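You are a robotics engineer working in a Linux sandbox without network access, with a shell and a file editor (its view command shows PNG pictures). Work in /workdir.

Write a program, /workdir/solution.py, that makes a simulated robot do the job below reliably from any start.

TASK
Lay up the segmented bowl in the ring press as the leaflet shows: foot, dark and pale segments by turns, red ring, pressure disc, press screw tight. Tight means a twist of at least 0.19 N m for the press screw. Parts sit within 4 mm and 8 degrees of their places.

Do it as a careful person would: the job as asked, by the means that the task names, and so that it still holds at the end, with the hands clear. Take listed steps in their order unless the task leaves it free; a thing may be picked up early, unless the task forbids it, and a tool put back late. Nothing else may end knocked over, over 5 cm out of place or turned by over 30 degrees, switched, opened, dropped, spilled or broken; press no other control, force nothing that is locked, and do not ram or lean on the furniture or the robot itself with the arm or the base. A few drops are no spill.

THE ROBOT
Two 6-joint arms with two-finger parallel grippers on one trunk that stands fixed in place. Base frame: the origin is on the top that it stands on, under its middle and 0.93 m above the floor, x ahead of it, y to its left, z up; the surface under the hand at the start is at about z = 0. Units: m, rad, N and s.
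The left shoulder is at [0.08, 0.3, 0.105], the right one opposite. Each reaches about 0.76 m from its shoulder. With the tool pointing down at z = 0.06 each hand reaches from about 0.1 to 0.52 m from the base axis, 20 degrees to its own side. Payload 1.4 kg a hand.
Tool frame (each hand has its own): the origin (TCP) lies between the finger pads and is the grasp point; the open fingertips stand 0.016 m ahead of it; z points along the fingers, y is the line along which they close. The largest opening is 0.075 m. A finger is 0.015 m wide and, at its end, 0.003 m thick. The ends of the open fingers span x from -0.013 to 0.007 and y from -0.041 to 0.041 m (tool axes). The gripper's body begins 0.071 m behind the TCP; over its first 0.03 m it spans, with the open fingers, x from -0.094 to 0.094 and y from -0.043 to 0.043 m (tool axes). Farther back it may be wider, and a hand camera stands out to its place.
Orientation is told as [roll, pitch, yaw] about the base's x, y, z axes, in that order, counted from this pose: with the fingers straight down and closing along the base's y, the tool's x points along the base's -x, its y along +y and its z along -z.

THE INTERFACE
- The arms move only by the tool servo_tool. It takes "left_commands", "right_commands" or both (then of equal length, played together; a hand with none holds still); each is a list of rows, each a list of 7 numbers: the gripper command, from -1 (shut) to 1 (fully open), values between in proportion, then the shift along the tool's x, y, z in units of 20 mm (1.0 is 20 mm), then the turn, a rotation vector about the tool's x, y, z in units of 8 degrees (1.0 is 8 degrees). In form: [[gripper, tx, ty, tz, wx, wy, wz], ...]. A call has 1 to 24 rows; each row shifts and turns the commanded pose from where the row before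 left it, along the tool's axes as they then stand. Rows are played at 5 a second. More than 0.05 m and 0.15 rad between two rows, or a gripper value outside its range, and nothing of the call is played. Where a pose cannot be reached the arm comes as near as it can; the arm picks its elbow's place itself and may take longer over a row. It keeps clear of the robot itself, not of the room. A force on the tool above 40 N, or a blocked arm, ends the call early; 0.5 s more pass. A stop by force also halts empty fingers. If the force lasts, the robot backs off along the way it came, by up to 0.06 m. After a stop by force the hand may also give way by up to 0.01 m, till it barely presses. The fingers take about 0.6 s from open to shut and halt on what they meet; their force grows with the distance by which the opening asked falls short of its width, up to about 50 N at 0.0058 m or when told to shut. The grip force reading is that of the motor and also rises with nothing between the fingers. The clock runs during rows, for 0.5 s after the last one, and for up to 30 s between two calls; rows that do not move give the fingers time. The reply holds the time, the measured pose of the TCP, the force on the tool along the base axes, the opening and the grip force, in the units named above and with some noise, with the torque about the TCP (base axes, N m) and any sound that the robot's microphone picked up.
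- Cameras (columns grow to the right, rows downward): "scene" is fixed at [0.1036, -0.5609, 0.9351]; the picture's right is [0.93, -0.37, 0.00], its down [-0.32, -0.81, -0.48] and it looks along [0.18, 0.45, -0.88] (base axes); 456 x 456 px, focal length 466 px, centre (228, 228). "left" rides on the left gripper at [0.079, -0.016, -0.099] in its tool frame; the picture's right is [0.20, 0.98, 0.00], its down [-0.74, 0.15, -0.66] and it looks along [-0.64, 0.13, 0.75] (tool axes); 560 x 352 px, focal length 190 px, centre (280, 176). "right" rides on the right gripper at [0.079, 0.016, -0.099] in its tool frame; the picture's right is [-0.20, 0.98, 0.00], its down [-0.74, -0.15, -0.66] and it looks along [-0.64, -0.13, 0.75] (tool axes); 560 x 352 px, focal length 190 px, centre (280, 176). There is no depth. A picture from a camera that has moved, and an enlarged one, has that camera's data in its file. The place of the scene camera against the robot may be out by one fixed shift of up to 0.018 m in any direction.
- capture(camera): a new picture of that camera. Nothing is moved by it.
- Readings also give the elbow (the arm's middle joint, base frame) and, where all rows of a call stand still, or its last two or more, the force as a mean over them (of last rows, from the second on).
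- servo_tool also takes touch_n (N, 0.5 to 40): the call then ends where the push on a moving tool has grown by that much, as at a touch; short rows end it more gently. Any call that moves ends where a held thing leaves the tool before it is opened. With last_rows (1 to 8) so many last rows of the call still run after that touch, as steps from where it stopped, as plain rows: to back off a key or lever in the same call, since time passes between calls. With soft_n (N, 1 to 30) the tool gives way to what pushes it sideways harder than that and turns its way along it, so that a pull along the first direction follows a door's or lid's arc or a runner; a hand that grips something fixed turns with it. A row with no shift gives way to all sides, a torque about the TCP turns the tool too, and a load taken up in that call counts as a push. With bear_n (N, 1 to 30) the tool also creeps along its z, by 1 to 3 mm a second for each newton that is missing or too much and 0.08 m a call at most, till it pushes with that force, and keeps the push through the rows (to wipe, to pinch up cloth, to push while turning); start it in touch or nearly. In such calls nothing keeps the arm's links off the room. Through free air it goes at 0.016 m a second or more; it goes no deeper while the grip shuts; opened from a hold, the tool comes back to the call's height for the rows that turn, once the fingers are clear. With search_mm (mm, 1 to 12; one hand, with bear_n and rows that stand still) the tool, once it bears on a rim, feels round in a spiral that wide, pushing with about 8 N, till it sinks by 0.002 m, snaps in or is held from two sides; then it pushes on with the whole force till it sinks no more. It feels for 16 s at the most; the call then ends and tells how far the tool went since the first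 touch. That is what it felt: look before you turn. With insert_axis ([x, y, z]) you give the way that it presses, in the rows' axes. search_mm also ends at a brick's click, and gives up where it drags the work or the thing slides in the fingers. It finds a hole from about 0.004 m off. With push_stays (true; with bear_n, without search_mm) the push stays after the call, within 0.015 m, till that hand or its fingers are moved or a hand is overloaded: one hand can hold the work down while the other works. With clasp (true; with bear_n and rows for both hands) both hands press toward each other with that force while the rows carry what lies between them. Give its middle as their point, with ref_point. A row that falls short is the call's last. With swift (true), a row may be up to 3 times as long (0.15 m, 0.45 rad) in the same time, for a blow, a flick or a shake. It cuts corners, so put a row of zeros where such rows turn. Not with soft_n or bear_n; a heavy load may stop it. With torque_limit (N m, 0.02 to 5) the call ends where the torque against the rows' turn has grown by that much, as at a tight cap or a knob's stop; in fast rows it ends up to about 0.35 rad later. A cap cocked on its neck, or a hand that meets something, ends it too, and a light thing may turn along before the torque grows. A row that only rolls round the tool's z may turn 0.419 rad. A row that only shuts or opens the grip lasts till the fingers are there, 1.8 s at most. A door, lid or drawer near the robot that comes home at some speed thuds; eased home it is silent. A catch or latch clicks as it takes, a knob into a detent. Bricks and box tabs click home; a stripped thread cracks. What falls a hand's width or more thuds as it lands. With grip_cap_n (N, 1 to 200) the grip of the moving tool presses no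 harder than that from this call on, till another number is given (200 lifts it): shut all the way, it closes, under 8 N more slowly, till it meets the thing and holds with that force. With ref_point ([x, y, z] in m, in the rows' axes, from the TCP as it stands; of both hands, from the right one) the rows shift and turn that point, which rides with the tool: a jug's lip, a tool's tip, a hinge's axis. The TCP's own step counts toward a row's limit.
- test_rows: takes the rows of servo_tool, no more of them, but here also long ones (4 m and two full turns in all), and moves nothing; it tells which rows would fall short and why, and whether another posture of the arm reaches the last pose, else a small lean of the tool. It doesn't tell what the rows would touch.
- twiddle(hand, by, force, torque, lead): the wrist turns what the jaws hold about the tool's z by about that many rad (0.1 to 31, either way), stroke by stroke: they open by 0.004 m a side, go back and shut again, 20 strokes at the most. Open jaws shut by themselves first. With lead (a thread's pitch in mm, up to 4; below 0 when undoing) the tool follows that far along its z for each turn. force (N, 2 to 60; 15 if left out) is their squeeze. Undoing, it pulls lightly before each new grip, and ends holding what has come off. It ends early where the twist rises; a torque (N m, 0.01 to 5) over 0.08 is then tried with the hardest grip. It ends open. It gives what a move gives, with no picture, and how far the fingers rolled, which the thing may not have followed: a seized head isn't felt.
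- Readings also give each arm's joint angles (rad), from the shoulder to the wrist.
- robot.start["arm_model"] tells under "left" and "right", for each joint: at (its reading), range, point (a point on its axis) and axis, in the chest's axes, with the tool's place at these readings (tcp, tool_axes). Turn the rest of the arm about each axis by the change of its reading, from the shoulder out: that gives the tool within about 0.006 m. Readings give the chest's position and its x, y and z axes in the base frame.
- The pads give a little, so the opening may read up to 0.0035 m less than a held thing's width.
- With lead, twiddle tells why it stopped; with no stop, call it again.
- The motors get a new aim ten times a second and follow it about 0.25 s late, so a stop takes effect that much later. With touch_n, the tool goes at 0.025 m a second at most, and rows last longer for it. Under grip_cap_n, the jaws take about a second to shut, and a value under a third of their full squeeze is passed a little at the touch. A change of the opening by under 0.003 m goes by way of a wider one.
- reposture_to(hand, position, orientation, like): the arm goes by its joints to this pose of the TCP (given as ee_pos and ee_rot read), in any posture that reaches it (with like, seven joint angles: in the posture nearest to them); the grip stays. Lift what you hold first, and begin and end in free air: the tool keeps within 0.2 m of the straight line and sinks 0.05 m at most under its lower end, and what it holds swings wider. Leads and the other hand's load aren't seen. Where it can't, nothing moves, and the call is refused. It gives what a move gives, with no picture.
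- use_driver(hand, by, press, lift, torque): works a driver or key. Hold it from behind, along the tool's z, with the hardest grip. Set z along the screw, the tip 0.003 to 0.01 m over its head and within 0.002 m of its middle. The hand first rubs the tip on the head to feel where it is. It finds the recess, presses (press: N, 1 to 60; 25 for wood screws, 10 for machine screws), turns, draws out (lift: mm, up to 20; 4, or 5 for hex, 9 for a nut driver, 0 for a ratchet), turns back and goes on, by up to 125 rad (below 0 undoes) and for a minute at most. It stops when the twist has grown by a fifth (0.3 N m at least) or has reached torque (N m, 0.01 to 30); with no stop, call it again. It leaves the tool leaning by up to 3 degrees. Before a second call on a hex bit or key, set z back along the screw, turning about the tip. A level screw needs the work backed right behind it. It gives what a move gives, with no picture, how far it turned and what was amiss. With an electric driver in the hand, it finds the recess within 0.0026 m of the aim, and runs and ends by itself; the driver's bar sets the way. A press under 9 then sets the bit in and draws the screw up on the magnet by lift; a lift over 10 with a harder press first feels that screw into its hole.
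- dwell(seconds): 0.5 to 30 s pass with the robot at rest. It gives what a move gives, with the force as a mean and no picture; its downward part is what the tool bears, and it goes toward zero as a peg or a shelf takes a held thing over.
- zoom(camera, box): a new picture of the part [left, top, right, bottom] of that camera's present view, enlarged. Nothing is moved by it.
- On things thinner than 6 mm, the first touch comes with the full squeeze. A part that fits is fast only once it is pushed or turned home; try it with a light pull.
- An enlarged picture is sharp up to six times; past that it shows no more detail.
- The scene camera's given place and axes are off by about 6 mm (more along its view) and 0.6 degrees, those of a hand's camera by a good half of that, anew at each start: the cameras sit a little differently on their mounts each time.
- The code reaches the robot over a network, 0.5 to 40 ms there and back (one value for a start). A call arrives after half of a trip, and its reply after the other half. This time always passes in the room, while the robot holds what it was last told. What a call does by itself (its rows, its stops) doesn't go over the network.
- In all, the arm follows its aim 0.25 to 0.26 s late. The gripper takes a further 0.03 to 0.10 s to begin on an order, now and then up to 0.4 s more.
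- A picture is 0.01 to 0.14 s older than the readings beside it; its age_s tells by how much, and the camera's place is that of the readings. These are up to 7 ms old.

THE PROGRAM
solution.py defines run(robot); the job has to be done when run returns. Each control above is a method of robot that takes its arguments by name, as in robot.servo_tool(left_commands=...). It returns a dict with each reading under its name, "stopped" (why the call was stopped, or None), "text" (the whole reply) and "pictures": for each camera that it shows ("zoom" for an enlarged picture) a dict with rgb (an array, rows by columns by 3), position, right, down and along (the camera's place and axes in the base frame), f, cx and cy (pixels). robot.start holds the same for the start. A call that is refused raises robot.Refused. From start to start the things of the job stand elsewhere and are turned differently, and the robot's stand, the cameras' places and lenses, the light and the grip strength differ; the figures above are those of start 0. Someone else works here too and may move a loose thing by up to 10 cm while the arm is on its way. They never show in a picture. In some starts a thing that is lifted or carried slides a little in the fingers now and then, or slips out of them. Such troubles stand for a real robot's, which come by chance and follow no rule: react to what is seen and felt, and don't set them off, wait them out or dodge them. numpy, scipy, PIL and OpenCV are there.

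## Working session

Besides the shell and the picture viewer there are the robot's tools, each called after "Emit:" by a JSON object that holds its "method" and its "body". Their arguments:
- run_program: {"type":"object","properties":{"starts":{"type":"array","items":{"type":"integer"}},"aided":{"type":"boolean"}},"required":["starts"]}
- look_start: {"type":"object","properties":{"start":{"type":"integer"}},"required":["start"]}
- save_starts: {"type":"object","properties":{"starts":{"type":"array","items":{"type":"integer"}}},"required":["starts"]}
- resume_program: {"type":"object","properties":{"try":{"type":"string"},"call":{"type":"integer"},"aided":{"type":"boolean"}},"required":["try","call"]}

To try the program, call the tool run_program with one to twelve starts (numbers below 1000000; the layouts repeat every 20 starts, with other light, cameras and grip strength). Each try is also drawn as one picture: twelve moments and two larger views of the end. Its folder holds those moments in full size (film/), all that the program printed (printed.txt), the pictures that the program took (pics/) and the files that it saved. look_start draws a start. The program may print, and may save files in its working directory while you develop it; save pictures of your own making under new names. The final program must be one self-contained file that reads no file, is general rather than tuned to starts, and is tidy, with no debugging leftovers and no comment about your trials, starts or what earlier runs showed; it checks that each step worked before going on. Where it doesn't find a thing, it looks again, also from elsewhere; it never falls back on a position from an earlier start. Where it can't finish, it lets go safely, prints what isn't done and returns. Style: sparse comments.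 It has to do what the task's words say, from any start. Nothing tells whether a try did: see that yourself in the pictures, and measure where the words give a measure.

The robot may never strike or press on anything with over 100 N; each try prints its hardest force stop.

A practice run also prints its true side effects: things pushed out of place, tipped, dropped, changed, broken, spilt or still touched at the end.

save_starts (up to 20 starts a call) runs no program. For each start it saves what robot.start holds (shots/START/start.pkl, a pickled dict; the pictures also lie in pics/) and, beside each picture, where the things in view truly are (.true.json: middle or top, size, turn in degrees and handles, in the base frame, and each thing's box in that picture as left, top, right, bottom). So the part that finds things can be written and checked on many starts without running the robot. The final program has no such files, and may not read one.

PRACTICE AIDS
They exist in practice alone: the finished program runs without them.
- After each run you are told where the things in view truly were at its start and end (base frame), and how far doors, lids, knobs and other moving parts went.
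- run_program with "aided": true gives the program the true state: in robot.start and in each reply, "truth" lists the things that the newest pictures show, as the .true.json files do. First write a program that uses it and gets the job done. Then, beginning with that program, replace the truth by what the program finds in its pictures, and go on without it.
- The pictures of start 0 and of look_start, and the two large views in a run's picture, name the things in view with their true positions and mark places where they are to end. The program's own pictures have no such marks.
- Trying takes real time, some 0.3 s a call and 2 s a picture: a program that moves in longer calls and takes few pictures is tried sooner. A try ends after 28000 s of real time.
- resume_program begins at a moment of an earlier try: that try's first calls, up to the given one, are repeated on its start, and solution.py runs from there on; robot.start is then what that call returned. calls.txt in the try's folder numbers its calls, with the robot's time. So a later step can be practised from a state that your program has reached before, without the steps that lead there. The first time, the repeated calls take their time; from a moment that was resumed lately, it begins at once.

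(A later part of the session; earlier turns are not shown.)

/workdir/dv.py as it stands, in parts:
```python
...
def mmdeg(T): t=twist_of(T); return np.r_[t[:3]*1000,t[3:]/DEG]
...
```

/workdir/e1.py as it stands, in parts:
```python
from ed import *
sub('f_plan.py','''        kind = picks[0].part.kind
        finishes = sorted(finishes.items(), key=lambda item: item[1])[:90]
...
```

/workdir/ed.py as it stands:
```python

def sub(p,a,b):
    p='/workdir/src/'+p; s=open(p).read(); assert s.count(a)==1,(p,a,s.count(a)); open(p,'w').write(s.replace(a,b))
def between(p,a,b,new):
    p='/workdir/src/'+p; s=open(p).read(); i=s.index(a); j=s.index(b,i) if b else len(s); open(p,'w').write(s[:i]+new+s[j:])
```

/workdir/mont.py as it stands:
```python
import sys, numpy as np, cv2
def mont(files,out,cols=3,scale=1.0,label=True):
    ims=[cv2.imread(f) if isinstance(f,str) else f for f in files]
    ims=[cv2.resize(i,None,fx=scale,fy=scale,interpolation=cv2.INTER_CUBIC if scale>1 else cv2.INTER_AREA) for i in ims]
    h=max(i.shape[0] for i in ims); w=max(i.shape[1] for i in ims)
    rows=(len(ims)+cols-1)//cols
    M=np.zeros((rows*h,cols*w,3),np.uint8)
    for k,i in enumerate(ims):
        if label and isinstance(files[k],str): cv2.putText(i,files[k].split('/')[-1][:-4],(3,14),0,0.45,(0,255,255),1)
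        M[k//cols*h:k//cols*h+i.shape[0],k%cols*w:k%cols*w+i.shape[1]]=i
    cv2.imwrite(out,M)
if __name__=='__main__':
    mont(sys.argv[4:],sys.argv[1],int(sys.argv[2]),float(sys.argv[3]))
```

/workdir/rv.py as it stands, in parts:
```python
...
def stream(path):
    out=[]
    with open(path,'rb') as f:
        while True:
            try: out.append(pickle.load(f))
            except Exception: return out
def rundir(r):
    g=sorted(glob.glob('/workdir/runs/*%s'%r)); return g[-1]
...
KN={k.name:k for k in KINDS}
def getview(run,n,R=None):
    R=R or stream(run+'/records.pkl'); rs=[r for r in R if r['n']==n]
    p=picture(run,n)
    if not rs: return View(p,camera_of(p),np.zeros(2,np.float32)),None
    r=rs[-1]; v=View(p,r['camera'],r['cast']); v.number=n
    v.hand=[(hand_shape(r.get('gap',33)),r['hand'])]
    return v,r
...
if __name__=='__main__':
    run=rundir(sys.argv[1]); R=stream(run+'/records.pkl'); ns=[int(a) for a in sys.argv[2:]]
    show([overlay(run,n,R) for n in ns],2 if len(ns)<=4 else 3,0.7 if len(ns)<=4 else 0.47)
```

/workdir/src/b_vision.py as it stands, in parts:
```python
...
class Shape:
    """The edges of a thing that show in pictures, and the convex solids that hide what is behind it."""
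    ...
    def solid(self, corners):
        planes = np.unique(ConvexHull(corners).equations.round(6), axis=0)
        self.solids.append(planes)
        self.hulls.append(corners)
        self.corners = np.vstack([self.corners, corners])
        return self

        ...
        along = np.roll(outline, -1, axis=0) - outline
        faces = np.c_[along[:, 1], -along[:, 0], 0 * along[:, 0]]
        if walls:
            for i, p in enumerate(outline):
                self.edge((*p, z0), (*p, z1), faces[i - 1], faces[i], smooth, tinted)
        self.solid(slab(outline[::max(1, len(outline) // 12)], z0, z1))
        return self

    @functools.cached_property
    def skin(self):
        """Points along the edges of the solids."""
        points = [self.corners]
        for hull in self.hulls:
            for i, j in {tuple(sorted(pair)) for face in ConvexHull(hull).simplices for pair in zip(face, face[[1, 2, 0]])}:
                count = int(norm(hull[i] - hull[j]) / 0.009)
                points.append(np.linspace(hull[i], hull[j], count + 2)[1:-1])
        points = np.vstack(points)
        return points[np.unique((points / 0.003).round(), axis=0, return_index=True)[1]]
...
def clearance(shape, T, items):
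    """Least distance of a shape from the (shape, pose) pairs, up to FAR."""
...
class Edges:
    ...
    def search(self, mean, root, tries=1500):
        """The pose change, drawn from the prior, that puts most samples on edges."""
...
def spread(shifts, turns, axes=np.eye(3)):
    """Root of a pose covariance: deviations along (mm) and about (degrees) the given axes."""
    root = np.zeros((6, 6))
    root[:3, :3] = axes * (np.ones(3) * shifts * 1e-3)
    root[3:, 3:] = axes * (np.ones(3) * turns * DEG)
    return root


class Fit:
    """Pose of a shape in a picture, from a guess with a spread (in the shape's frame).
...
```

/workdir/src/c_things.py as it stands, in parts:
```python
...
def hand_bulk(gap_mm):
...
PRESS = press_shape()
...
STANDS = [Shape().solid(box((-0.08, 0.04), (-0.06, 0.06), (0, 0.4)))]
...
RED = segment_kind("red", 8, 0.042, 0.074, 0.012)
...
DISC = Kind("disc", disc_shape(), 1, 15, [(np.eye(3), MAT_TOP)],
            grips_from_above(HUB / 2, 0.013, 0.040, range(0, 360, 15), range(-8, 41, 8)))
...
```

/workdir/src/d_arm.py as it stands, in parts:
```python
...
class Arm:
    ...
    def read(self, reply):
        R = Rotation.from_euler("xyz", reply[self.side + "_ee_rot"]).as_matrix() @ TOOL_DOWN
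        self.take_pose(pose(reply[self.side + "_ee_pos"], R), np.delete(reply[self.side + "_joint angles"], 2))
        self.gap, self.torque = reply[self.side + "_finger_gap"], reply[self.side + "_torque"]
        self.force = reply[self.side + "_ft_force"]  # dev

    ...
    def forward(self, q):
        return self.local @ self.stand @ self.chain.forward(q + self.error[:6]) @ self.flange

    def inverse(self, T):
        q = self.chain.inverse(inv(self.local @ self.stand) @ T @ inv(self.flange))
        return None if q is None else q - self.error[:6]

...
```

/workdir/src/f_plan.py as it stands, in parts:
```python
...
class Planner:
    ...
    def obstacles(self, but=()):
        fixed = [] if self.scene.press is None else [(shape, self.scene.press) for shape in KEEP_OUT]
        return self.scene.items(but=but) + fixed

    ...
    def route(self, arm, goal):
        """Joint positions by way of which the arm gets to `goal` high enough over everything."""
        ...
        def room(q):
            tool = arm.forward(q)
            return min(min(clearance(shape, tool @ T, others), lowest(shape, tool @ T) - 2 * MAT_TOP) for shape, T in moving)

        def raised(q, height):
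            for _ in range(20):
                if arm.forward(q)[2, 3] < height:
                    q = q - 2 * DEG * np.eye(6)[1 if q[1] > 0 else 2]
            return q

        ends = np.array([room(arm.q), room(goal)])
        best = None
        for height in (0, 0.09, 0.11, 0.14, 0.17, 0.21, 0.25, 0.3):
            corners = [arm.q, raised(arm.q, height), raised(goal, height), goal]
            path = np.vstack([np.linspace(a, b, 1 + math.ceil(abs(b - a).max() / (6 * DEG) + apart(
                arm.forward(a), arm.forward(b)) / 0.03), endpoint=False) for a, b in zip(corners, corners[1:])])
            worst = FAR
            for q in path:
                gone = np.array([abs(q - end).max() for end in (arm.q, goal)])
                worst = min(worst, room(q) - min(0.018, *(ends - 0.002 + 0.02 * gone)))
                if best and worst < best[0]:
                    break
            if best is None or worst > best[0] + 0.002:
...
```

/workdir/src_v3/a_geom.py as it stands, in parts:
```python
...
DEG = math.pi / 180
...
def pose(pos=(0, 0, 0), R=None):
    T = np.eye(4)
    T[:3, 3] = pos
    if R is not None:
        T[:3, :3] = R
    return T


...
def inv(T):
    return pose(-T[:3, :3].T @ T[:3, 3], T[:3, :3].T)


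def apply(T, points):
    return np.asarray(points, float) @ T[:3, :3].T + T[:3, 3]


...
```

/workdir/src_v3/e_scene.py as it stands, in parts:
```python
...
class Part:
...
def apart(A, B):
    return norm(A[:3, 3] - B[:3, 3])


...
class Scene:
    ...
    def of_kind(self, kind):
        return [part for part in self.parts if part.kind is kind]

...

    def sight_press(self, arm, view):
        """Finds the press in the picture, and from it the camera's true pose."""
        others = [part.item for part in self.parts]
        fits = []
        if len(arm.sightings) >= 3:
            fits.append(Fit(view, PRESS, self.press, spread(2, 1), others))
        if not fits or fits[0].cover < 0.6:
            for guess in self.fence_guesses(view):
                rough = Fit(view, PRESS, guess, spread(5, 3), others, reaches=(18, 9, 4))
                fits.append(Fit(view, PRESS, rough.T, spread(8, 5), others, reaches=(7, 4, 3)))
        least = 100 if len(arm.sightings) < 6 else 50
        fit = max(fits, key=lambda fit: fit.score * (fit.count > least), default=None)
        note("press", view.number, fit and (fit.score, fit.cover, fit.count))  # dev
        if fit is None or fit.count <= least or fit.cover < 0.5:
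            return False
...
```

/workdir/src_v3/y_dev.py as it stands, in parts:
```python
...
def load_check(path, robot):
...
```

```bash
cd /workdir && python - <<'E'
from ed import *
sub('b_vision.py','''    @functools.cached_property
    def skin(self):''','''    def join(self, other, T):
        rows = other.samples.copy()
        rows[:, :12] = (rows[:, :12].reshape(-1, 3) @ T[:3, :3].T).reshape(-1, 12)
        rows[:, :3] += T[:3, 3]
        rows[:, 13] *= other.material == self.material
        self.samples = np.vstack([self.samples, rows])
        for hull in other.hulls:
            self.solid(apply(T, hull))
        return self

    @functools.cached_property
    def skin(self):''')
E
cat > t40.py <<'E'
from rv import *
import re
for run in sorted(glob.glob('/workdir/runs/023_start*')):
    txt=open(run+'/notes.txt').read(); txt=txt[re.search('MOVE.*pressure disc',txt).start():]
    m=re.search('MOVE.*press screw',txt); txt=txt[:m.start()] if m else txt
    ns=[int(n) for n in re.findall(r'^hold (\d+).*\n(?:SLID.*\n)?press \1',txt,re.M)][:3]
    R=stream(run+'/records.pkl')
    for n in ns:
        v,r=getview(run,n,R); press=r['press']
        laid=[(KN[a].shape,T) for a,T,_,_ in r['parts'] if a=='red' and apart(T,press)<0.09]
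        others=[(KN[a].shape,T) for a,T,_,_ in r['parts'] if not(a=='red' and apart(T,press)<0.09)]
        t=time.time()
        L=Shape(PRESS.material).join(PRESS,np.eye(4))
        for s,T in laid: L.join(s,inv(press)@T)
        f=Fit(v,L,press,spread(2,1),others); t=time.time()-t
        g=Fit(v,PRESS,press,spread(2,1),others+laid)
        disc=[T for a,T,_,_ in r['parts'] if a=='disc'][0]; P=inv(press)@disc
        J=np.c_[np.eye(3),-np.cross(np.eye(3),P[:3,3]).T*-1]
        print(run[-2:],n,'%.2f %.2f %3d | %.2f %.2f %3d'%(f.score,f.cover,f.count,g.score,g.cover,g.count),mmdeg(inv(press)@f.T),mmdeg(inv(press)@g.T),'at disc',((f.T@P)-(g.T@P))[:3,3]*1000,'%.2f'%t)
E
python t40.py
```

```text
22 604 0.64 0.96 227 | 0.70 1.00  38 [ 0.4  0.4 -0.2  0.  -0.1  0.1] [0.5 0.4 0.3 0.2 0.2 0.6] at disc [-0.7  0.4 -0.5] 0.04
22 606 0.70 0.98 205 | 0.70 0.97  29 [ 0.3  0.4  0.7  0.3 -0.2  0.2] [ 0.2  0.4  0.9  0.2 -0.1  0. ] at disc [ 0.  -0.2 -0.1] 0.04
22 638 0.67 0.95 303 | 0.66 0.95  93 [ 0.   0.1 -0.6 -0.3 -0.1 -0.2] [ 0.   0.   0.  -0.1  0.  -0. ] at disc [-0.3  0.4 -0.6] 0.05
23 965 0.65 0.95 309 | 0.67 0.96  96 [-0.  -0.  -0.2  0.2 -0.3  0.1] [-0.   0.  -0.1 -0.2  0.1 -0. ] at disc [-0.8 -0.8 -0.2] 0.06
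23 967 0.61 0.93 354 | 0.63 0.91 100 [-0.1  0.  -0.2  0.1 -0.3  0. ] [-0.  -0.  -0.1  0.   0.  -0. ] at disc [-0.5 -0.1 -0. ] 0.06
23 973 0.61 0.93 393 | 0.62 0.89 112 [-0.1 -0.  -0.2  0.3 -0.1  0.1] [-0.  -0.  -0.1 -0.   0.1  0. ] at disc [-0.4 -0.4 -0. ] 0.06
24 976 0.68 0.94 160 | 0.71 0.95  42 [ 0.5 -0.2  0.3  0.1  0.  -0.2] [ 0.5 -0.1  0.3 -0.1 -0.3 -0.4] at disc [ 0.6 -0.6 -0. ] 0.04
24 978 0.68 0.95 161 | 0.68 0.93  42 [ 0.2  0.1  0.3  0.2  0.  -0.1] [ 0.3  0.3  0.5 -0.2 -0.3 -0.1] at disc [ 0.6 -1.3 -0.2] 0.04
24 1023 0.70 0.96 166 | 0.75 1.00  43 [-0.6  1.   0.1  0.2  0.1  0.1] [-0.7  1.   0.3  0.2 -0.4 -0.4] at disc [ 1.1 -0.1 -0.2] 0.04
26 649 0.58 0.88 221 | 0.69 0.97  59 [-0.1  0.   0.4  0.1 -0.2  0.1] [ 0.1 -0.   0.1  0.   0.1 -0.2] at disc [-0.9  0.   0.2] 0.04
26 651 0.57 0.89 314 | 0.67 0.97  59 [ 0.3 -0.   0.1  0.1  0.3 -0.4] [ 0.   0.   0.1  0.  -0.   0. ] at disc [ 0.7 -0.2  0. ] 0.05
26 655 0.58 0.91 311 | 0.65 0.94  62 [ 0.2 -0.   0.3  0.2 -0.3  0.1] [-0.   0.  -0.  -0.1  0.  -0. ] at disc [-0.2 -0.4  0.3] 0.05
27 1028 0.61 0.94 333 | 0.65 0.93  92 [ 0.1 -0.1 -0.7  0.5 -0.2  0.4] [-0.   0.   0.2 -0.  -0.1  0. ] at disc [-0.1 -1.1 -0.8] 0.06
27 1030 0.60 0.91 382 | 0.61 0.94 115 [-0.   0.   0.1 -0.  -0.1 -0. ] [-0.   0.1  0.1 -0.1 -0.1  0. ] at disc [-0.1 -0.2 -0. ] 0.05
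27 1036 0.59 0.90 374 | 0.54 0.83 122 [-0.1  0.1  0.3 -0.1 -0.4 -0.4] [-0.   0.  -0.1  0.  -0.  -0.1] at disc [-0.5  0.2  0.4] 0.05
29 793 0.61 0.92 301 | 0.67 0.95  98 [-0.  -0.1 -0.4  0.2 -0.1 -0.2] [ 0.  -0.  -0.1  0.   0.1  0. ] at disc [-0.4 -0.3 -0.2] 0.05
29 795 0.59 0.93 403 | 0.64 0.90 107 [-0.  -0.1 -0.3  0.  -0.  -0.2] [ 0.   0.  -0.1 -0.   0.   0. ] at disc [-0.1 -0.2 -0.2] 0.05
29 798 0.58 0.91 389 | 0.61 0.87 106 [-0.  -0.1 -0.2  0.2 -0.  -0.2] [-0.  -0.  -0.1  0.   0.1 -0. ] at disc [-0.1 -0.3 -0.1] 0.05
30 803 0.64 0.93 168 | 0.67 0.98  50 [ 0.4  0.3  1.3  0.2 -0.6  0.1] [ 0.2  0.3  0.5 -0.3  0.   0.1] at disc [-1.  -1.   0.8] 0.04
30 805 0.67 0.96 138 | 0.75 1.00  28 [ 0.8 -0.4  1.   0.2 -0.5 -0.1] [ 0.7 -0.4  0.3  0.2 -0.1  0.2] at disc [-1.  -0.1  0.7] 0.04
30 842 0.66 0.99 190 | 0.72 1.00  63 [-0.2 -0.1 -1.6 -0.2  0.7  0.1] [ 0.   0.   0.2  0.  -0.1 -0. ] at disc [ 1.4  0.2 -1.8] 0.04
31 665 0.61 0.91 322 | 0.63 0.91  92 [ 0.  -0.1 -0.3  0.3  0.  -0.1] [ 0. -0.  0.  0.  0.  0.] at disc [ 0.  -0.6 -0.3] 0.05
31 667 0.61 0.93 386 | 0.61 0.89  91 [ 0.  -0.1 -0.2  0.3 -0.  -0.1] [-0.   0.  -0.  -0.  -0.1 -0. ] at disc [ 0.  -0.4 -0.2] 0.05
31 673 0.60 0.93 394 | 0.61 0.90  97 [ 0.  -0.  -0.2  0.4 -0.  -0. ] [-0. -0. -0. -0. -0. -0.] at disc [-0.  -0.6 -0.2] 0.05
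33 595 0.64 0.96 197 | 0.67 0.97  60 [ 0.1 -0.   0.4  0.1  0.1 -0.8] [ 0.2  0.1  0.6 -0.   0.2 -0.5] at disc [-0.4 -0.2 -0.2] 0.04
33 597 0.60 0.92 299 | 0.64 0.91  85 [-0.1 -0.1 -0.1  0.1 -0.  -0.2] [-0.  0. -0.  0. -0. -0.] at disc [-0.1 -0.2 -0.1] 0.04
33 600 0.62 0.94 289 | 0.64 0.91  82 [-0.1 -0.1 -0.   0.1 -0.  -0.2] [-0.   0.   0.1 -0.1 -0.1 -0.1] at disc [-0.  -0.3 -0.1] 0.04
34 1211 0.65 0.96 292 | 0.70 0.99  78 [-0.1 -0.1 -0.6  0.2  0.3 -0.1] [ 0. -0.  0.  0.  0.  0.] at disc [ 0.3 -0.5 -0.6] 0.04
34 1213 0.56 0.91 361 | 0.63 0.93  99 [-0.1 -0.1 -0.4  0.1  0.1 -0.1] [-0.  -0.  -0.2  0.1  0.1 -0.1] at disc [-0.1 -0.  -0.3] 0.05
34 1215 0.57 0.90 363 | 0.63 0.91  92 [-0.1 -0.1 -0.4  0.2  0.1 -0. ] [-0.  -0.  -0.2 -0.   0.1  0. ] at disc [ 0.  -0.4 -0.2] 0.05
36 1995 0.65 0.94 217 | 0.71 0.98  58 [-0.1 -0.  -0.1 -0.1 -0.   0. ] [-0.2 -0.1 -0.2  0.2 -0.4 -0.6] at disc [0.7 0.6 0.1] 0.05
36 1997 0.60 0.92 346 | 0.64 0.95  77 [-0.1  0.   0.   0.  -0.   0.1] [ 0. -0.  0.  0.  0.  0.] at disc [-0.2  0.  -0. ] 0.06
36 1999 0.60 0.93 331 | 0.66 0.96  77 [-0.2  0.  -0.1 -0.1  0.1  0. ] [ 0.  0.  0.  0. -0. -0.] at disc [-0.1  0.2 -0.1] 0.05
37 1128 0.64 0.98 201 | 0.70 1.00  70 [-0.1 -0.1 -0.6  0.2 -0.1 -0.1] [ 0.   0.   0.2 -0.  -0.1 -0. ] at disc [-0.2 -0.4 -0.8] 0.04
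37 1130 0.62 0.96 270 | 0.70 0.99  73 [-0.1 -0.1 -0.3 -0.  -0.1 -0. ] [-0.   0.   0.  -0.1 -0.  -0. ] at disc [-0.2 -0.1 -0.3] 0.05
37 1132 0.59 0.95 306 | 0.69 0.99  75 [-0.1 -0.1 -0.4  0.2  0.   0. ] [ 0.   0.   0.1 -0.  -0.  -0. ] at disc [-0.  -0.4 -0.5] 0.05
```

```bash
cd /workdir && python - <<'E'
from ed import *
sub('e_scene.py','''    def sight_press(self, arm, view):
        """Finds the press in the picture, and from it the camera's true pose."""
        others = [part.item for part in self.parts]
        fits = []
        if len(arm.sightings) >= 3:
            fits.append(Fit(view, PRESS, self.press, spread(2, 1), others))
''','''    def landmark(self, held):
        """The press and what may hide it. A held disc hides so much that the red ring then counts as part of it."""
        ring = [part for part in self.of_kind(RED) if part.goal and held and held.kind is DISC]
        shape = Shape(PRESS.material).join(PRESS, np.eye(4)) if ring else PRESS
        for part in ring:
            shape.join(RED.shape, inv(self.press) @ part.T)
        return shape, [part.item for part in self.parts if part not in ring]

    def sight_press(self, arm, view):
        """Finds the press in the picture, and from it the camera's true pose."""
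        shape, others = self.landmark(arm.held)
        fits = []
        if len(arm.sightings) >= 3:
            fits.append(Fit(view, shape, self.press, spread(2, 1), others))
''')
sub('f_plan.py','''        ends = np.array([room(arm.q), room(goal)])
        best = None
        for height in (0, 0.09, 0.11, 0.14, 0.17, 0.21, 0.25, 0.3):
            corners = [arm.q, raised(arm.q, height), raised(goal, height), goal]
''','''        def lifted(q, height):
            tool = arm.forward(q)
            over, lean = arm.over(tool, height - tool[2, 3])
            return arm.inverse(over) if tool[2, 3] < height and lean < 1 else q

        ends = np.array([room(arm.q), room(goal)])
        best = None
        for height, up in itertools.product((0, 0.09, 0.11, 0.14, 0.17, 0.21, 0.25, 0.3), (raised, lifted)):
            corners = [arm.q, up(arm.q, height), up(goal, height), goal]
''')
E
python t39.py | grep -v "^ \[" | head -12; sed -n '/^MOVE.* 1245 /,/TROUBLE 1445/p' runs/023_start24/notes.txt | grep -vE "^press off|tries|CHECK|laid|^hold|slide" | cut -c1-130 | tail -42
```

```text
disc [ 289.7 -169.6   65.8   -0.4    0.5   -0.5] q [ 28.1  -6.4 120.5  50.1  89.    4.1]
goal [43.3 28.6 58.1 77.1 88.5  2.8]
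[ 28.   -7.2 107.   64.4  89.    3.9] [ 289.7 -169.6  128.    -0.4    0.5   -0.5]
[43.3 28.6 58.1 77.1 88.5  2.8] [354.4  -7.3 152.8  -0.3   0.4  16. ]
[43.3 28.6 58.1 77.1 88.5  2.8] [354.4  -7.3 152.8  -0.3   0.4  16. ]
[ 290.8 -169.    78.2   -0.4    0.5   -0.5] [(20, 17)]
[ 291.4 -168.7   90.6   -0.4    0.5   -0.5] [(20, 23)]
[ 291.4 -168.7  103.    -0.4    0.5   -0.5] [(20, 23)]
[ 290.8 -169.   115.5   -0.4    0.5   -0.5] [(20, 25)]
[ 289.7 -169.6  128.    -0.4    0.5   -0.5] []
[ 309.6 -140.2  141.3   -0.4    0.5    2.8] []
[ 326.5 -108.6  150.4   -0.4    0.5    6.1] []
route 0 0.012 (0.03 0.03)
press 1419 (0.513 0.756 201)
gone 1420 red [494.4 89.5 30.3 -42.3 -17.3 -128.2]
route 0 0.012 (0.03 0.03)
press 1422 (0.541 0.795 303)
found 1423 red [530.6 109.2 28.1 -57.3 -16.0 -142.6] 0.688 0
LOOSENED red segment at 202.5 degrees 0.834
LOOSENED red segment at 247.5 degrees 433
LOOSENED red segment at 292.5 degrees 433
LOOSENED red segment at 337.5 degrees 433
LOOSENED red segment at 22.5 degrees 433
LOOSENED red segment at 112.5 degrees 433
LOOSENED red segment at 157.5 degrees 433
MOVE 1.11e+03 1422 red segment at 202.5 degrees right [303.0 -30.6 79.4 -0.0 0.2 119.9] 5 3.52 False
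route 0 0.012 (0.03 0.03)
found 1425 red [448.5 -8.4 25.8 -0.2 -0.4 98.1] 0.605 0
found 1425 red [446.5 102.3 32.9 -102.1 39.8 129.2] 0.564 0
gone 1425 red [379.3 -60.2 79.2 0.5 0.1 -155.9]
gone 1425 red [333.3 -60.5 79.2 0.1 -0.4 159.2]
gone 1425 red [408.3 -26.5 79.3 -0.0 0.1 -112.0]
gone 1425 red [407.6 16.1 78.7 -0.3 -0.7 -66.6]
gone 1425 red [530.6 109.2 28.1 -57.3 -16.0 -142.6]
TROUBLE 1424 the part is not where it was
route 0 0.012 (0.03 0.03)
press 1428 (0.318 0.463 397)
found 1429 red [429.3 108.6 33.1 110.2 -34.7 -132.8] 0.626 1
gone 1429 red [303.0 -30.6 79.4 -0.0 0.2 119.9]
route 0 0.012 (0.03 0.03)
press 1431 (0.52 0.716 74)
gone 1432 red [331.5 45.3 79.2 0.1 0.2 24.5]
gone 1432 red [302.0 11.6 78.9 -0.2 -0.2 69.3]
MOVE 1.13e+03 1431 red segment at 202.5 degrees right [239.4 26.9 22.6 -0.6 0.3 -76.4] 14 3.73 False
route 0 0.002 (0.03 0.0107)
found 1434 red [545.1 102.9 25.3 -80.9 -15.6 23.0] 0.561 0
near 1436 0.842 0.984 [-0.3 -1.1 0.9 -0.1 0.6 0.6]
near 1438 0.86 0.992 [-0.1 0.5 -0.4 -0.7 0.6 0.2]
grasp off [1.0 1.2 -0.1 0.1 0.1 -0.2]
in hand [1.7 0.1 0.1 0.4 -1.2 -0.6]
route 0.11 0.002 (0.00314 0.03)
press 1444 (0.305 0.466 219)
press 1446 (0.27 0.425 292)
TROUBLE 1445 the press cannot be made out
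```

```bash
cd /workdir && sed -n '/^MOVE.* 1245 /,/^press 1419/p' runs/023_start24/notes.txt | grep -vE "^press off|tries|CHECK|^hold|slide|^press [0-9]|steer|near|grasp" | cut -c1-140 | tail -42; python rv.py 023_start24 1345 1362 1419 1428
```

```text
SLID 1305 0.739 [-1.5 -0.1 0.8 0.1 6.4 0.0]
SLID 1312 0.513 [-0.3 -0.1 0.4 -0.1 4.6 -0.3]
seat [31.3 -6.6 23.3 -2.3 -3.9 1.1] (-0.8 2 16.7)
SLID 1315 0.834 [-1.6 0.1 0.9 0.3 7.8 0.5]
seat [15.3 -7.5 22.4 -1.4 -5.8 0.8] (-2.7 2.5 14)
seat [14.9 -5.1 21.8 -0.8 -5.5 1.4] (-1.3 2.4 15)
TROUBLE 1346 the part does not go into its place
route 0.3 -0.00383 (0.000387 0.0125)
stopped left out of reach (row 4 (row 4: the arm would meet the robot's body; short by 0.01 m and 0.052 rad))
TROUBLE 1349 the way is blocked
stopped left out of reach (row 1 (row 1: the arm would meet the robot's body; short by 0.013 m and 0.0 rad))
route 0 0.002 (-0.0115 0.0125)
found 1354 red [239.8 29.4 25.3 -0.7 -0.6 -71.9] 0.876 0
found 1354 disc [241.7 -352.8 36.1 4.7 0.4 0.0] 0.482 0
set down [1.5 0.5 1.4 -0.1 -0.6 0.1]
gone 1360 screw [410.8 -81.7 107.4 6.3 0.6 28.2]
MOVE 1.06e+03 1359 red segment at 67.5 degrees left [246.5 81.9 26.2 0.1 0.7 -59.5] 6 1.07 False
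route 0.09 0.002 (0.0108 0.0253)
found 1362 screw [402.7 -68.1 106.8 8.6 2.6 28.4] 0.588 0
SLID 1369 0.851 [0.1 -0.2 2.0 -0.4 1.2 0.3]
in hand [0.1 -0.2 2.0 -0.4 1.2 0.3]
TIGHT route 0.3 -0.0114 (0.00848 0.021)
seat [-0.4 -2.2 1.2 -0.3 -0.4 -0.2] (1.6 -1.1 4)
seat [-0.6 0.2 1.8 -0.0 -0.2 0.1] (-1.8 1.6 -0.7)
   laid 1407 walnut segment at 270 degrees 0.593 26 (-0.508 3 0.113) (0.0242 -0.0705 0.214)
   laid 1407 maple segment at 315 degrees 0.329 29 (1.67 2.05 0.108) (-0.0911 0.0339 0.0536)
   laid 1407 walnut segment at 0 degrees 0.325 34 (1.97 0.41 0.0937) (-0.0421 0.0793 -0.274)
   laid 1407 red segment at 67.5 degrees 0.704 84 (0.382 0.369 0.63) (0.0881 0.311 -0.0332)
route 0 0.002 (0.0113 0.03)
   laid 1409 maple segment at 315 degrees 0.363 27 (1.24 -1.77 -0.206) (0.157 0.0393 -0.957)
   laid 1409 walnut segment at 0 degrees 0.553 29 (0.905 -1.63 -0.106) (0.121 -0.0273 -1.83)
gone 1410 screw [402.7 -68.1 106.8 8.6 2.6 28.4]
route 0 0.012 (0.03 0.03)
   laid 1412 red segment at 67.5 degrees 0.76 66 (-0.789 0.231 -0.11) (-0.136 0.0276 0.199)
route 0 0.012 (0.03 0.03)
route 0 0.012 (0.03 0.03)
   laid 1416 maple segment at 45 degrees 0.564 25 (0.988 -2.47 -0.0914) (0.0886 0.0623 0.173)
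   laid 1416 red segment at 202.5 degrees 0.459 57 (0.0967 -0.371 -0.0693) (0.127 0.0918 6.67)
   laid 1416 red segment at 67.5 degrees 0.655 85 (-1.93 -1.72 -0.687) (-1.56 0.318 -0.109)
found 1417 red [494.4 89.5 30.3 -42.3 -17.3 -128.2] 0.765 0
gone 1417 disc [241.7 -352.8 36.1 4.7 0.4 0.0]
route 0 0.012 (0.03 0.03)Traceback (most recent call last):
  File "/workdir/rv.py", line 38, in <module>
    show([overlay(run,n,R) for n in ns],2 if len(ns)<=4 else 3,0.7 if len(ns)<=4 else 0.47)
          ~~~~~~~^^^^^^^^^
  File "/workdir/rv.py", line 30, in overlay
    v,r=getview(run,n,R); im=draw(v,[],k,text=str(n))
        ~~~~~~~^^^^^^^^^
  File "/workdir/rv.py", line 24, in getview
    p=picture(run,n)
  File "/workdir/rv.py", line 19, in picture
    f=_P[run][n]; j=json.load(open(f[:-3]+'json'))
      ~~~~~~~^^^
KeyError: 1345
```

View /workdir/v/a.png

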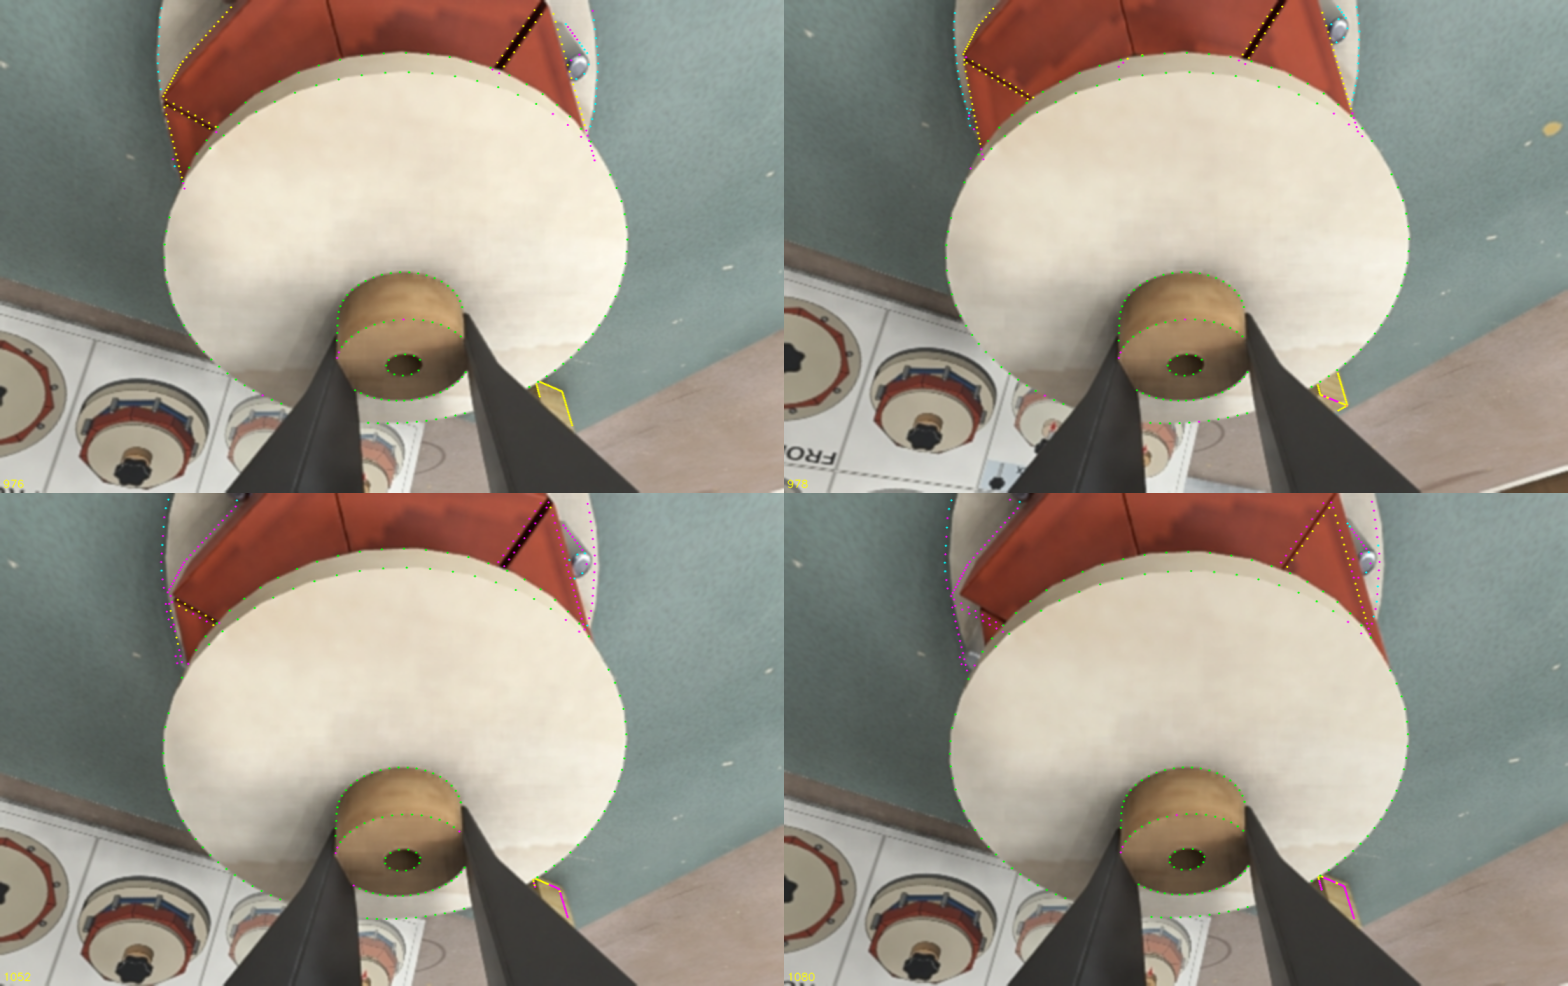

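```bash
cd /workdir && sed -i 's/ns=\[int(a) for a in sys.argv\[2:\]\]/ns=[min((r["n"] for r in R),key=lambda n:abs(n-int(a))) for a in sys.argv[2:]]/; s/2 if len(ns)<=4 else 3,0.7 if len(ns)<=4 else 0.47/2 if len(ns)<=4 else 3,0.55 if len(ns)<=4 else 0.42/' rv.py && python rv.py 023_start24 1244 1270 1280 1295 1312 1345 1407 1419 1428;  sed -n '/^MOVE.* 1245 /,/^SLID 1305/p' runs/023_start24/notes.txt | grep -vE "^press off|CHECK|^hold|^press [0-9]|near|grasp" | cut -c1-140 | head -32
```

```text
MOVE 906 1245 red segment at 67.5 degrees left [244.8 85.6 23.9 0.4 -1.1 -60.2] 6 1.04 False
route 0.14 0.002 (0.0175 0.03)
route 0 0.0103 (0.03 0.0283)
found 1249 screw [410.8 -81.7 107.4 6.3 0.6 28.2] 0.564 0
in hand [0.0 -0.1 0.8 -0.2 1.3 0.3]
TIGHT route 0.3 -0.0143 (0.0129 0.021)
steer [-0.3 1.2 -1.3 -0.1 0.5 0.5]
   tries 0 [-0.3 1.2 -1.3 -0.1 0.5 0.5]
steer [0.8 1.0 14.4 -0.0 -1.4 -0.2]
   tries 4 [3.8 -1.1 13.0 -0.6 -2.2 -0.0]
steer [5.0 6.2 15.9 0.4 -2.2 0.2]
   tries 4 [7.4 2.3 15.5 -0.0 -3.4 0.2]
seat [9.6 1.5 25.0 0.1 -2.5 0.5] (-0.8 1.5 15.6)
steer [11.9 -6.6 16.6 -1.2 -4.3 -0.3]
   tries 4 [14.7 -4.9 15.4 -1.3 -4.6 -0.1]
steer [15.2 0.6 15.6 -0.3 -4.1 0.1]
   tries 4 [17.1 -0.7 15.6 -0.4 -5.2 0.3]
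SLID 1295 0.726 [-1.1 -0.1 0.8 -0.2 6.3 0.0]
seat [18.3 -2.7 23.3 -1.0 -0.2 0.3] (-1.3 2.9 19.2)
steer [21.6 -7.3 15.7 -1.7 -2.7 0.1]
   tries 4 [23.8 -7.1 12.9 -1.9 -6.0 0.0]
SLID 1305 0.739 [-1.5 -0.1 0.8 0.1 6.4 0.0]
```

View /workdir/v/a.png

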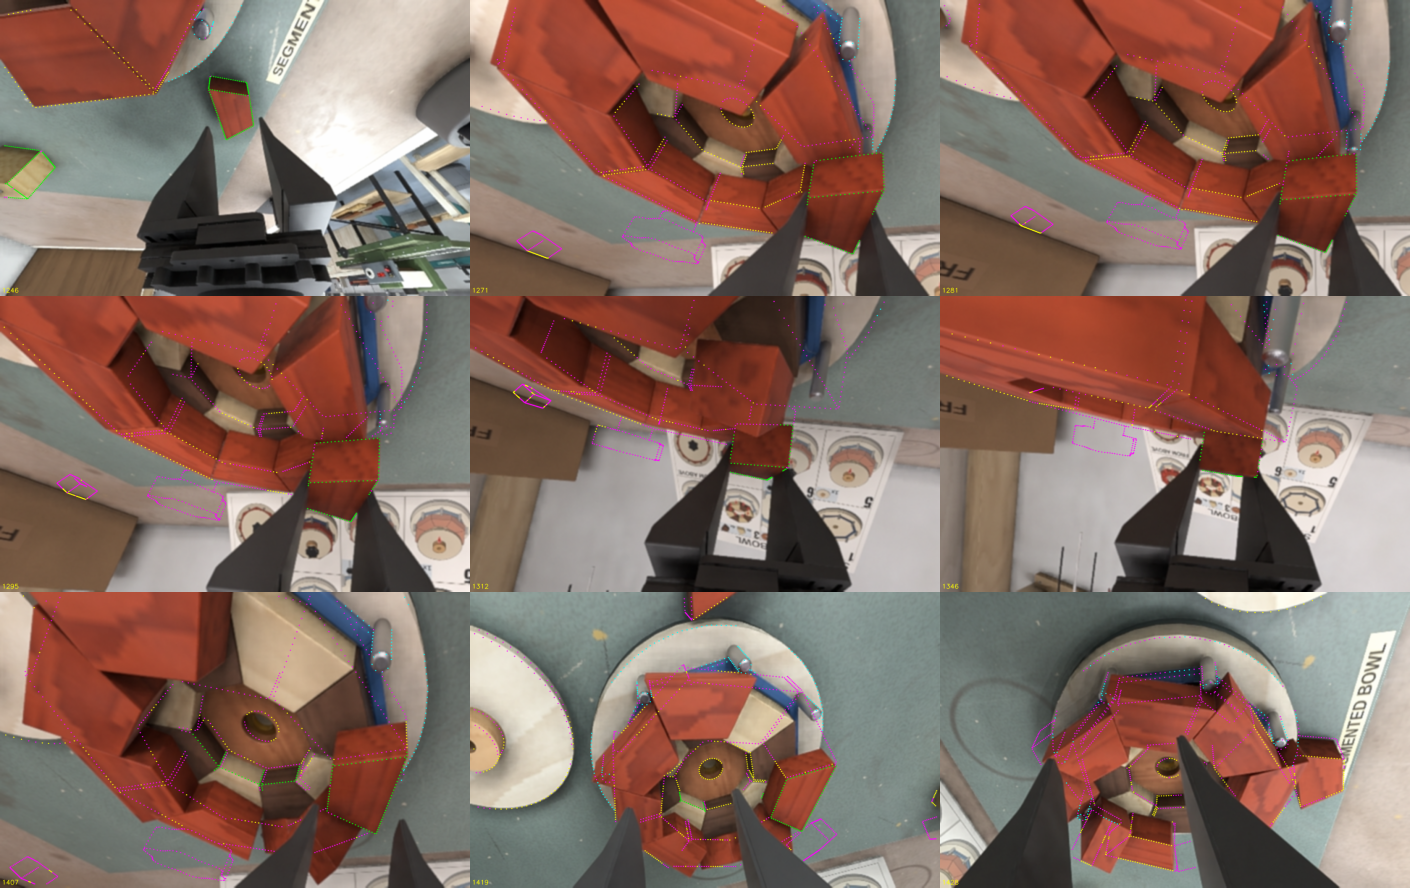

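```bash
cd /workdir && cat > t41.py <<'E'
from t39 import *
import dv
LOG=[]
dv.note=lambda *a: LOG.append(a)
for run in sorted(glob.glob('/workdir/runs/%s*'%sys.argv[1])):
    reps=stream(run+'/replies.pkl'); RR=stream(run+'/records.pkl'); cs=sorted(glob.glob(run+'/check*.pkl')); last=None; cur=None; out=[]; k=0
    for n,name,kw,rep in reps:
        if name!='servo_tool': continue
        if kw.get('swift') and last and n>int(cs[0][-8:-4]):
            c=[c for c in cs if int(c[-8:-4])<n][-1]
            if c!=cur: job=load_check(c,R()); cur=c
            for a in job.arms: a.read(last); a.aim=a.q.copy(); a.opening=a.gap; a.held=None; a.local=np.eye(4)
            arm=job.arms[0 if 'left_commands' in kw else 1]
            rec=[r for r in RR if r['n']<=n][-1]
            job.scene.parts=[Part(KN[a],T) for a,T,_,_ in rec['parts']]
            if kw[arm.side+'_commands'][0][0]<-0.99:
                p=min(job.scene.parts,key=lambda p:apart(p.T,rec['hand'])); arm.held,arm.hold=p,inv(rec['hand'])@p.T
            q0=arm.q; arm.read(rep); goal=arm.q; arm.q=q0
            if arm.held is None and not len(sys.argv)>2: last=rep; continue
            LOG.clear(); job.planner.route(arm,goal); k+=1
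            if LOG[-1][2]<-0.002: out.append('%d %s %.1f (%.0f %.0f)'%(n,arm.held and arm.held.kind.name,LOG[-1][2]*1000,*(LOG[-1][3]*1000)))
        last=rep
    print(run[-2:],k,out,flush=True)
E
time python t41.py 023; for r in 22 23 26 27 29 31 33 37; do grep -h "   tries" runs/023_start$r/notes.txt; done | tr -d '[]' | awk '{m=sqrt($3*$3+$4*$4); z=$5; if(m>3||z>3) print m,z}' | sort -k1,1nr | head -12 | tr '\n' ';'; grep -h "TIGHT" runs/023*/notes.txt | awk '{print $4}' | sort -n | tr '\n' ' '
```

```text
22 22 ['450 red -4.0 (2 20)']
23 24 []
24 57 []
26 23 []
27 26 []
29 25 []
30 23 []
31 21 []
33 21 []
34 36 []
36 49 []
37 28 []
6.18466 0.8;5.32353 0.1;3.90128 1.3;3.50571 -2.0;3.40147 1.8;-0.0401 -0.0358 -0.0286 -0.0197 -0.015 -0.0148 -0.0145 -0.0143 -0.0143 -0.0138 -0.0126 -0.0116 -0.0114 -0.0104 -0.0101 -0.00989 -0.00958 -0.0088 -0.00849 -0.00839 -0.00826 -0.00824 -0.00752 -0.00738 -0.00643 -0.00625 -0.0056 -0.00549 -0.00519 -0.00468 -0.00437 -0.00426 -0.004 
real	1m8.940s
user	1m8.159s
sys	0m0.451s
```

```bash
cd /workdir && (timeout 560 python t41.py 023_start2 all > /tmp/o1 & timeout 560 python t41.py 023_start3 all > /tmp/o2; wait); cat /tmp/o1 /tmp/o2; grep -E -A2 "TIGHT route 0.3 -0.0[234]" runs/023*/notes.txt | cut -c1-140
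```

```text
22 76 ['450 red -4.0 (2 20)', '695 None -2.6 (6 5)', '703 None -2.2 (6 7)', '745 None -2.4 (8 9)', '759 None -4.6 (7 8)', '773 None -2.7 (7 7)', '787 None -2.6 (5 8)', '795 None -2.6 (6 7)']
23 90 []
24 226 []
26 72 ['741 None -2.4 (7 7)', '755 None -2.3 (6 8)', '763 None -2.1 (8 6)', '771 None -2.1 (4 5)', '786 None -2.2 (6 6)', '806 None -2.8 (6 5)', '819 None -2.5 (6 5)', '827 None -2.6 (7 7)', '840 None -2.3 (5 7)']
27 96 []
29 88 []
30 120 []
31 75 []
33 89 []
34 108 []
36 228 []
37 99 ['138 None -40.7 (10 30)']
runs/023_start26/notes.txt:TIGHT route 0.3 -0.0358 (-0.0192 -0.0154)
runs/023_start26/notes.txt-press 15 (0.655 0.874 868)
runs/023_start26/notes.txt-press off [-0.8 -1.0 0.4 -0.1 0.1 0.1]
--
runs/023_start36/notes.txt:TIGHT route 0.3 -0.0286 (0.00744 0.0098)
runs/023_start36/notes.txt-press 18 (0.663 0.877 797)
runs/023_start36/notes.txt-press off [-0.6 -1.5 1.3 -0.3 0.0 -0.2]
--
runs/023_start37/notes.txt:TIGHT route 0.3 -0.0401 (0.0105 0.03)
runs/023_start37/notes.txt-found 140 maple [433.7 240.9 26.4 0.1 -1.2 -79.3] 0.615 1
runs/023_start37/notes.txt-found 140 maple [424.1 44.1 20.3 -0.4 -4.5 -128.0] 0.629 1
```

```bash
cd /workdir && cat > t42.py <<'E'
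from t39 import *
run=rundir(sys.argv[1]); n=int(sys.argv[2])
reps=[r for r in stream(run+'/replies.pkl') if r[1]=='servo_tool']
cs=sorted(glob.glob(run+'/check*.pkl')); c=([c for c in cs if int(c[-8:-4])<n] or cs[:1])[-1]
job=load_check(c,R()); last=[r for r in reps if r[0]<n][-1]; cur=[r for r in reps if r[0]>=n][0]
for a in job.arms: a.read(last[3]); a.aim=a.q.copy(); a.opening=a.gap
arm=job.arms[0 if 'left_commands' in cur[2] else 1]; q0=arm.q; arm.read(cur[3]); goal=arm.q; arm.q=q0
print(cur[0],arm.side,q0/DEG,goal/DEG,mmdeg(arm.tool),'other',mmdeg(job.arms[1-job.arms.index(arm)].tool))
P=job.planner; cs=[q0,*P.route(arm,goal)]
obs=P.obstacles()+[(s,np.eye(4)) for s in STANDS]+[(hand_bulk(75),o.tool) for o in job.arms if o is not arm]
names=[p.kind.name for p in job.scene.parts]+['press','leaf','endL','endR','trunk','baseL','baseR','hand']
for a,b in zip(cs,cs[1:]):
    for q in np.linspace(a,b,9)[1:]:
        T=arm.forward(q); l=[(names[j],round(clearance(hand_bulk(75),T,[o])*1000)) for j,o in enumerate(obs) if clearance(hand_bulk(75),T,[o])<0.012]
        if l: print(mmdeg(T),l)
E
python t42.py 023_start37 138; python t42.py 023_start26 13 | head -8;  python t42.py 023_start36 16 | head -8
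```

```text
138 right [80.   7.1 83.8 82.4 89.9  0.2] [70.7 41.  55.4 82.  96.3 93.8] [ 113.5  -23.4  176.3 -112.2  132.6    2.9] other [248.4 362.5 189.6 -26.7 166.2   2.5]
[ 113.5  -23.4  176.3 -112.2  132.6    2.9] [('trunk', -3)]
[ 113.5  -23.4  176.3 -112.2  132.6    2.9] [('trunk', -3)]
[ 113.5  -23.4  176.3 -112.2  132.6    2.9] [('trunk', -3)]
[ 113.5  -23.4  176.3 -112.2  132.6    2.9] [('trunk', -3)]
[ 113.5  -23.4  176.3 -112.2  132.6    2.9] [('trunk', -3)]
[ 113.5  -23.4  176.3 -112.2  132.6    2.9] [('trunk', -3)]
[ 113.5  -23.4  176.3 -112.2  132.6    2.9] [('trunk', -3)]
[ 113.5  -23.4  176.3 -112.2  132.6    2.9] [('trunk', -3)]
[116.4  -5.5 170.3 -96.7 144.5   2.2] [('trunk', 1)]
[120.8  13.8 162.8 -79.9 154.5   1.5] [('trunk', -9)]
[127.   34.  153.8 -62.  162.4   0.8] [('trunk', -21)]
[135.4  54.7 143.5 -43.4 168.1   0.3] [('trunk', -21)]
[146.1  75.4 131.8 -24.2 171.6  -0.2] [('trunk', -6)]
[159.2  95.5 118.8  -4.8 172.8  -0.5] [('trunk', 6)]
15 left [72.5 11.9 79.6 81.2 89.  97.7] [64.  21.2 65.6 82.5 90.2  0. ] [ 121.3  -55.3  174.7   40.9 -174.5    8.9] other [ 249.7 -362.5  188.7   27.6  167.4   -3.2]
[ 121.3  -55.3  174.7   40.9 -174.5    8.9] [('trunk', -12)]
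[ 121.3  -55.3  174.7   40.9 -174.5    8.9] [('trunk', -12)]
[ 121.3  -55.3  174.7   40.9 -174.5    8.9] [('trunk', -12)]
[ 121.3  -55.3  174.7   40.9 -174.5    8.9] [('trunk', -12)]
[ 121.3  -55.3  174.7   40.9 -174.5    8.9] [('trunk', -12)]
[ 121.3  -55.3  174.7   40.9 -174.5    8.9] [('trunk', -12)]
[ 121.3  -55.3  174.7   40.9 -174.5    8.9] [('trunk', -12)]
18 left [80.1 21.5 64.9 82.4 90.1  0.4] [-19.3  -7.8  95.3  83.4  89.3  -1.7] [112.4 -54.1 176.4 115.  127.   -8.7] other [ 227.  -359.8  186.6   22.3  173.1   -2.5]
[112.4 -54.1 176.4 115.  127.   -8.7] [('trunk', -3)]
[112.4 -54.1 176.4 115.  127.   -8.7] [('trunk', -3)]
[112.4 -54.1 176.4 115.  127.   -8.7] [('trunk', -3)]
[112.4 -54.1 176.4 115.  127.   -8.7] [('trunk', -3)]
[112.4 -54.1 176.4 115.  127.   -8.7] [('trunk', -3)]
[112.4 -54.1 176.4 115.  127.   -8.7] [('trunk', -3)]
[112.4 -54.1 176.4 115.  127.   -8.7] [('trunk', -3)]
```

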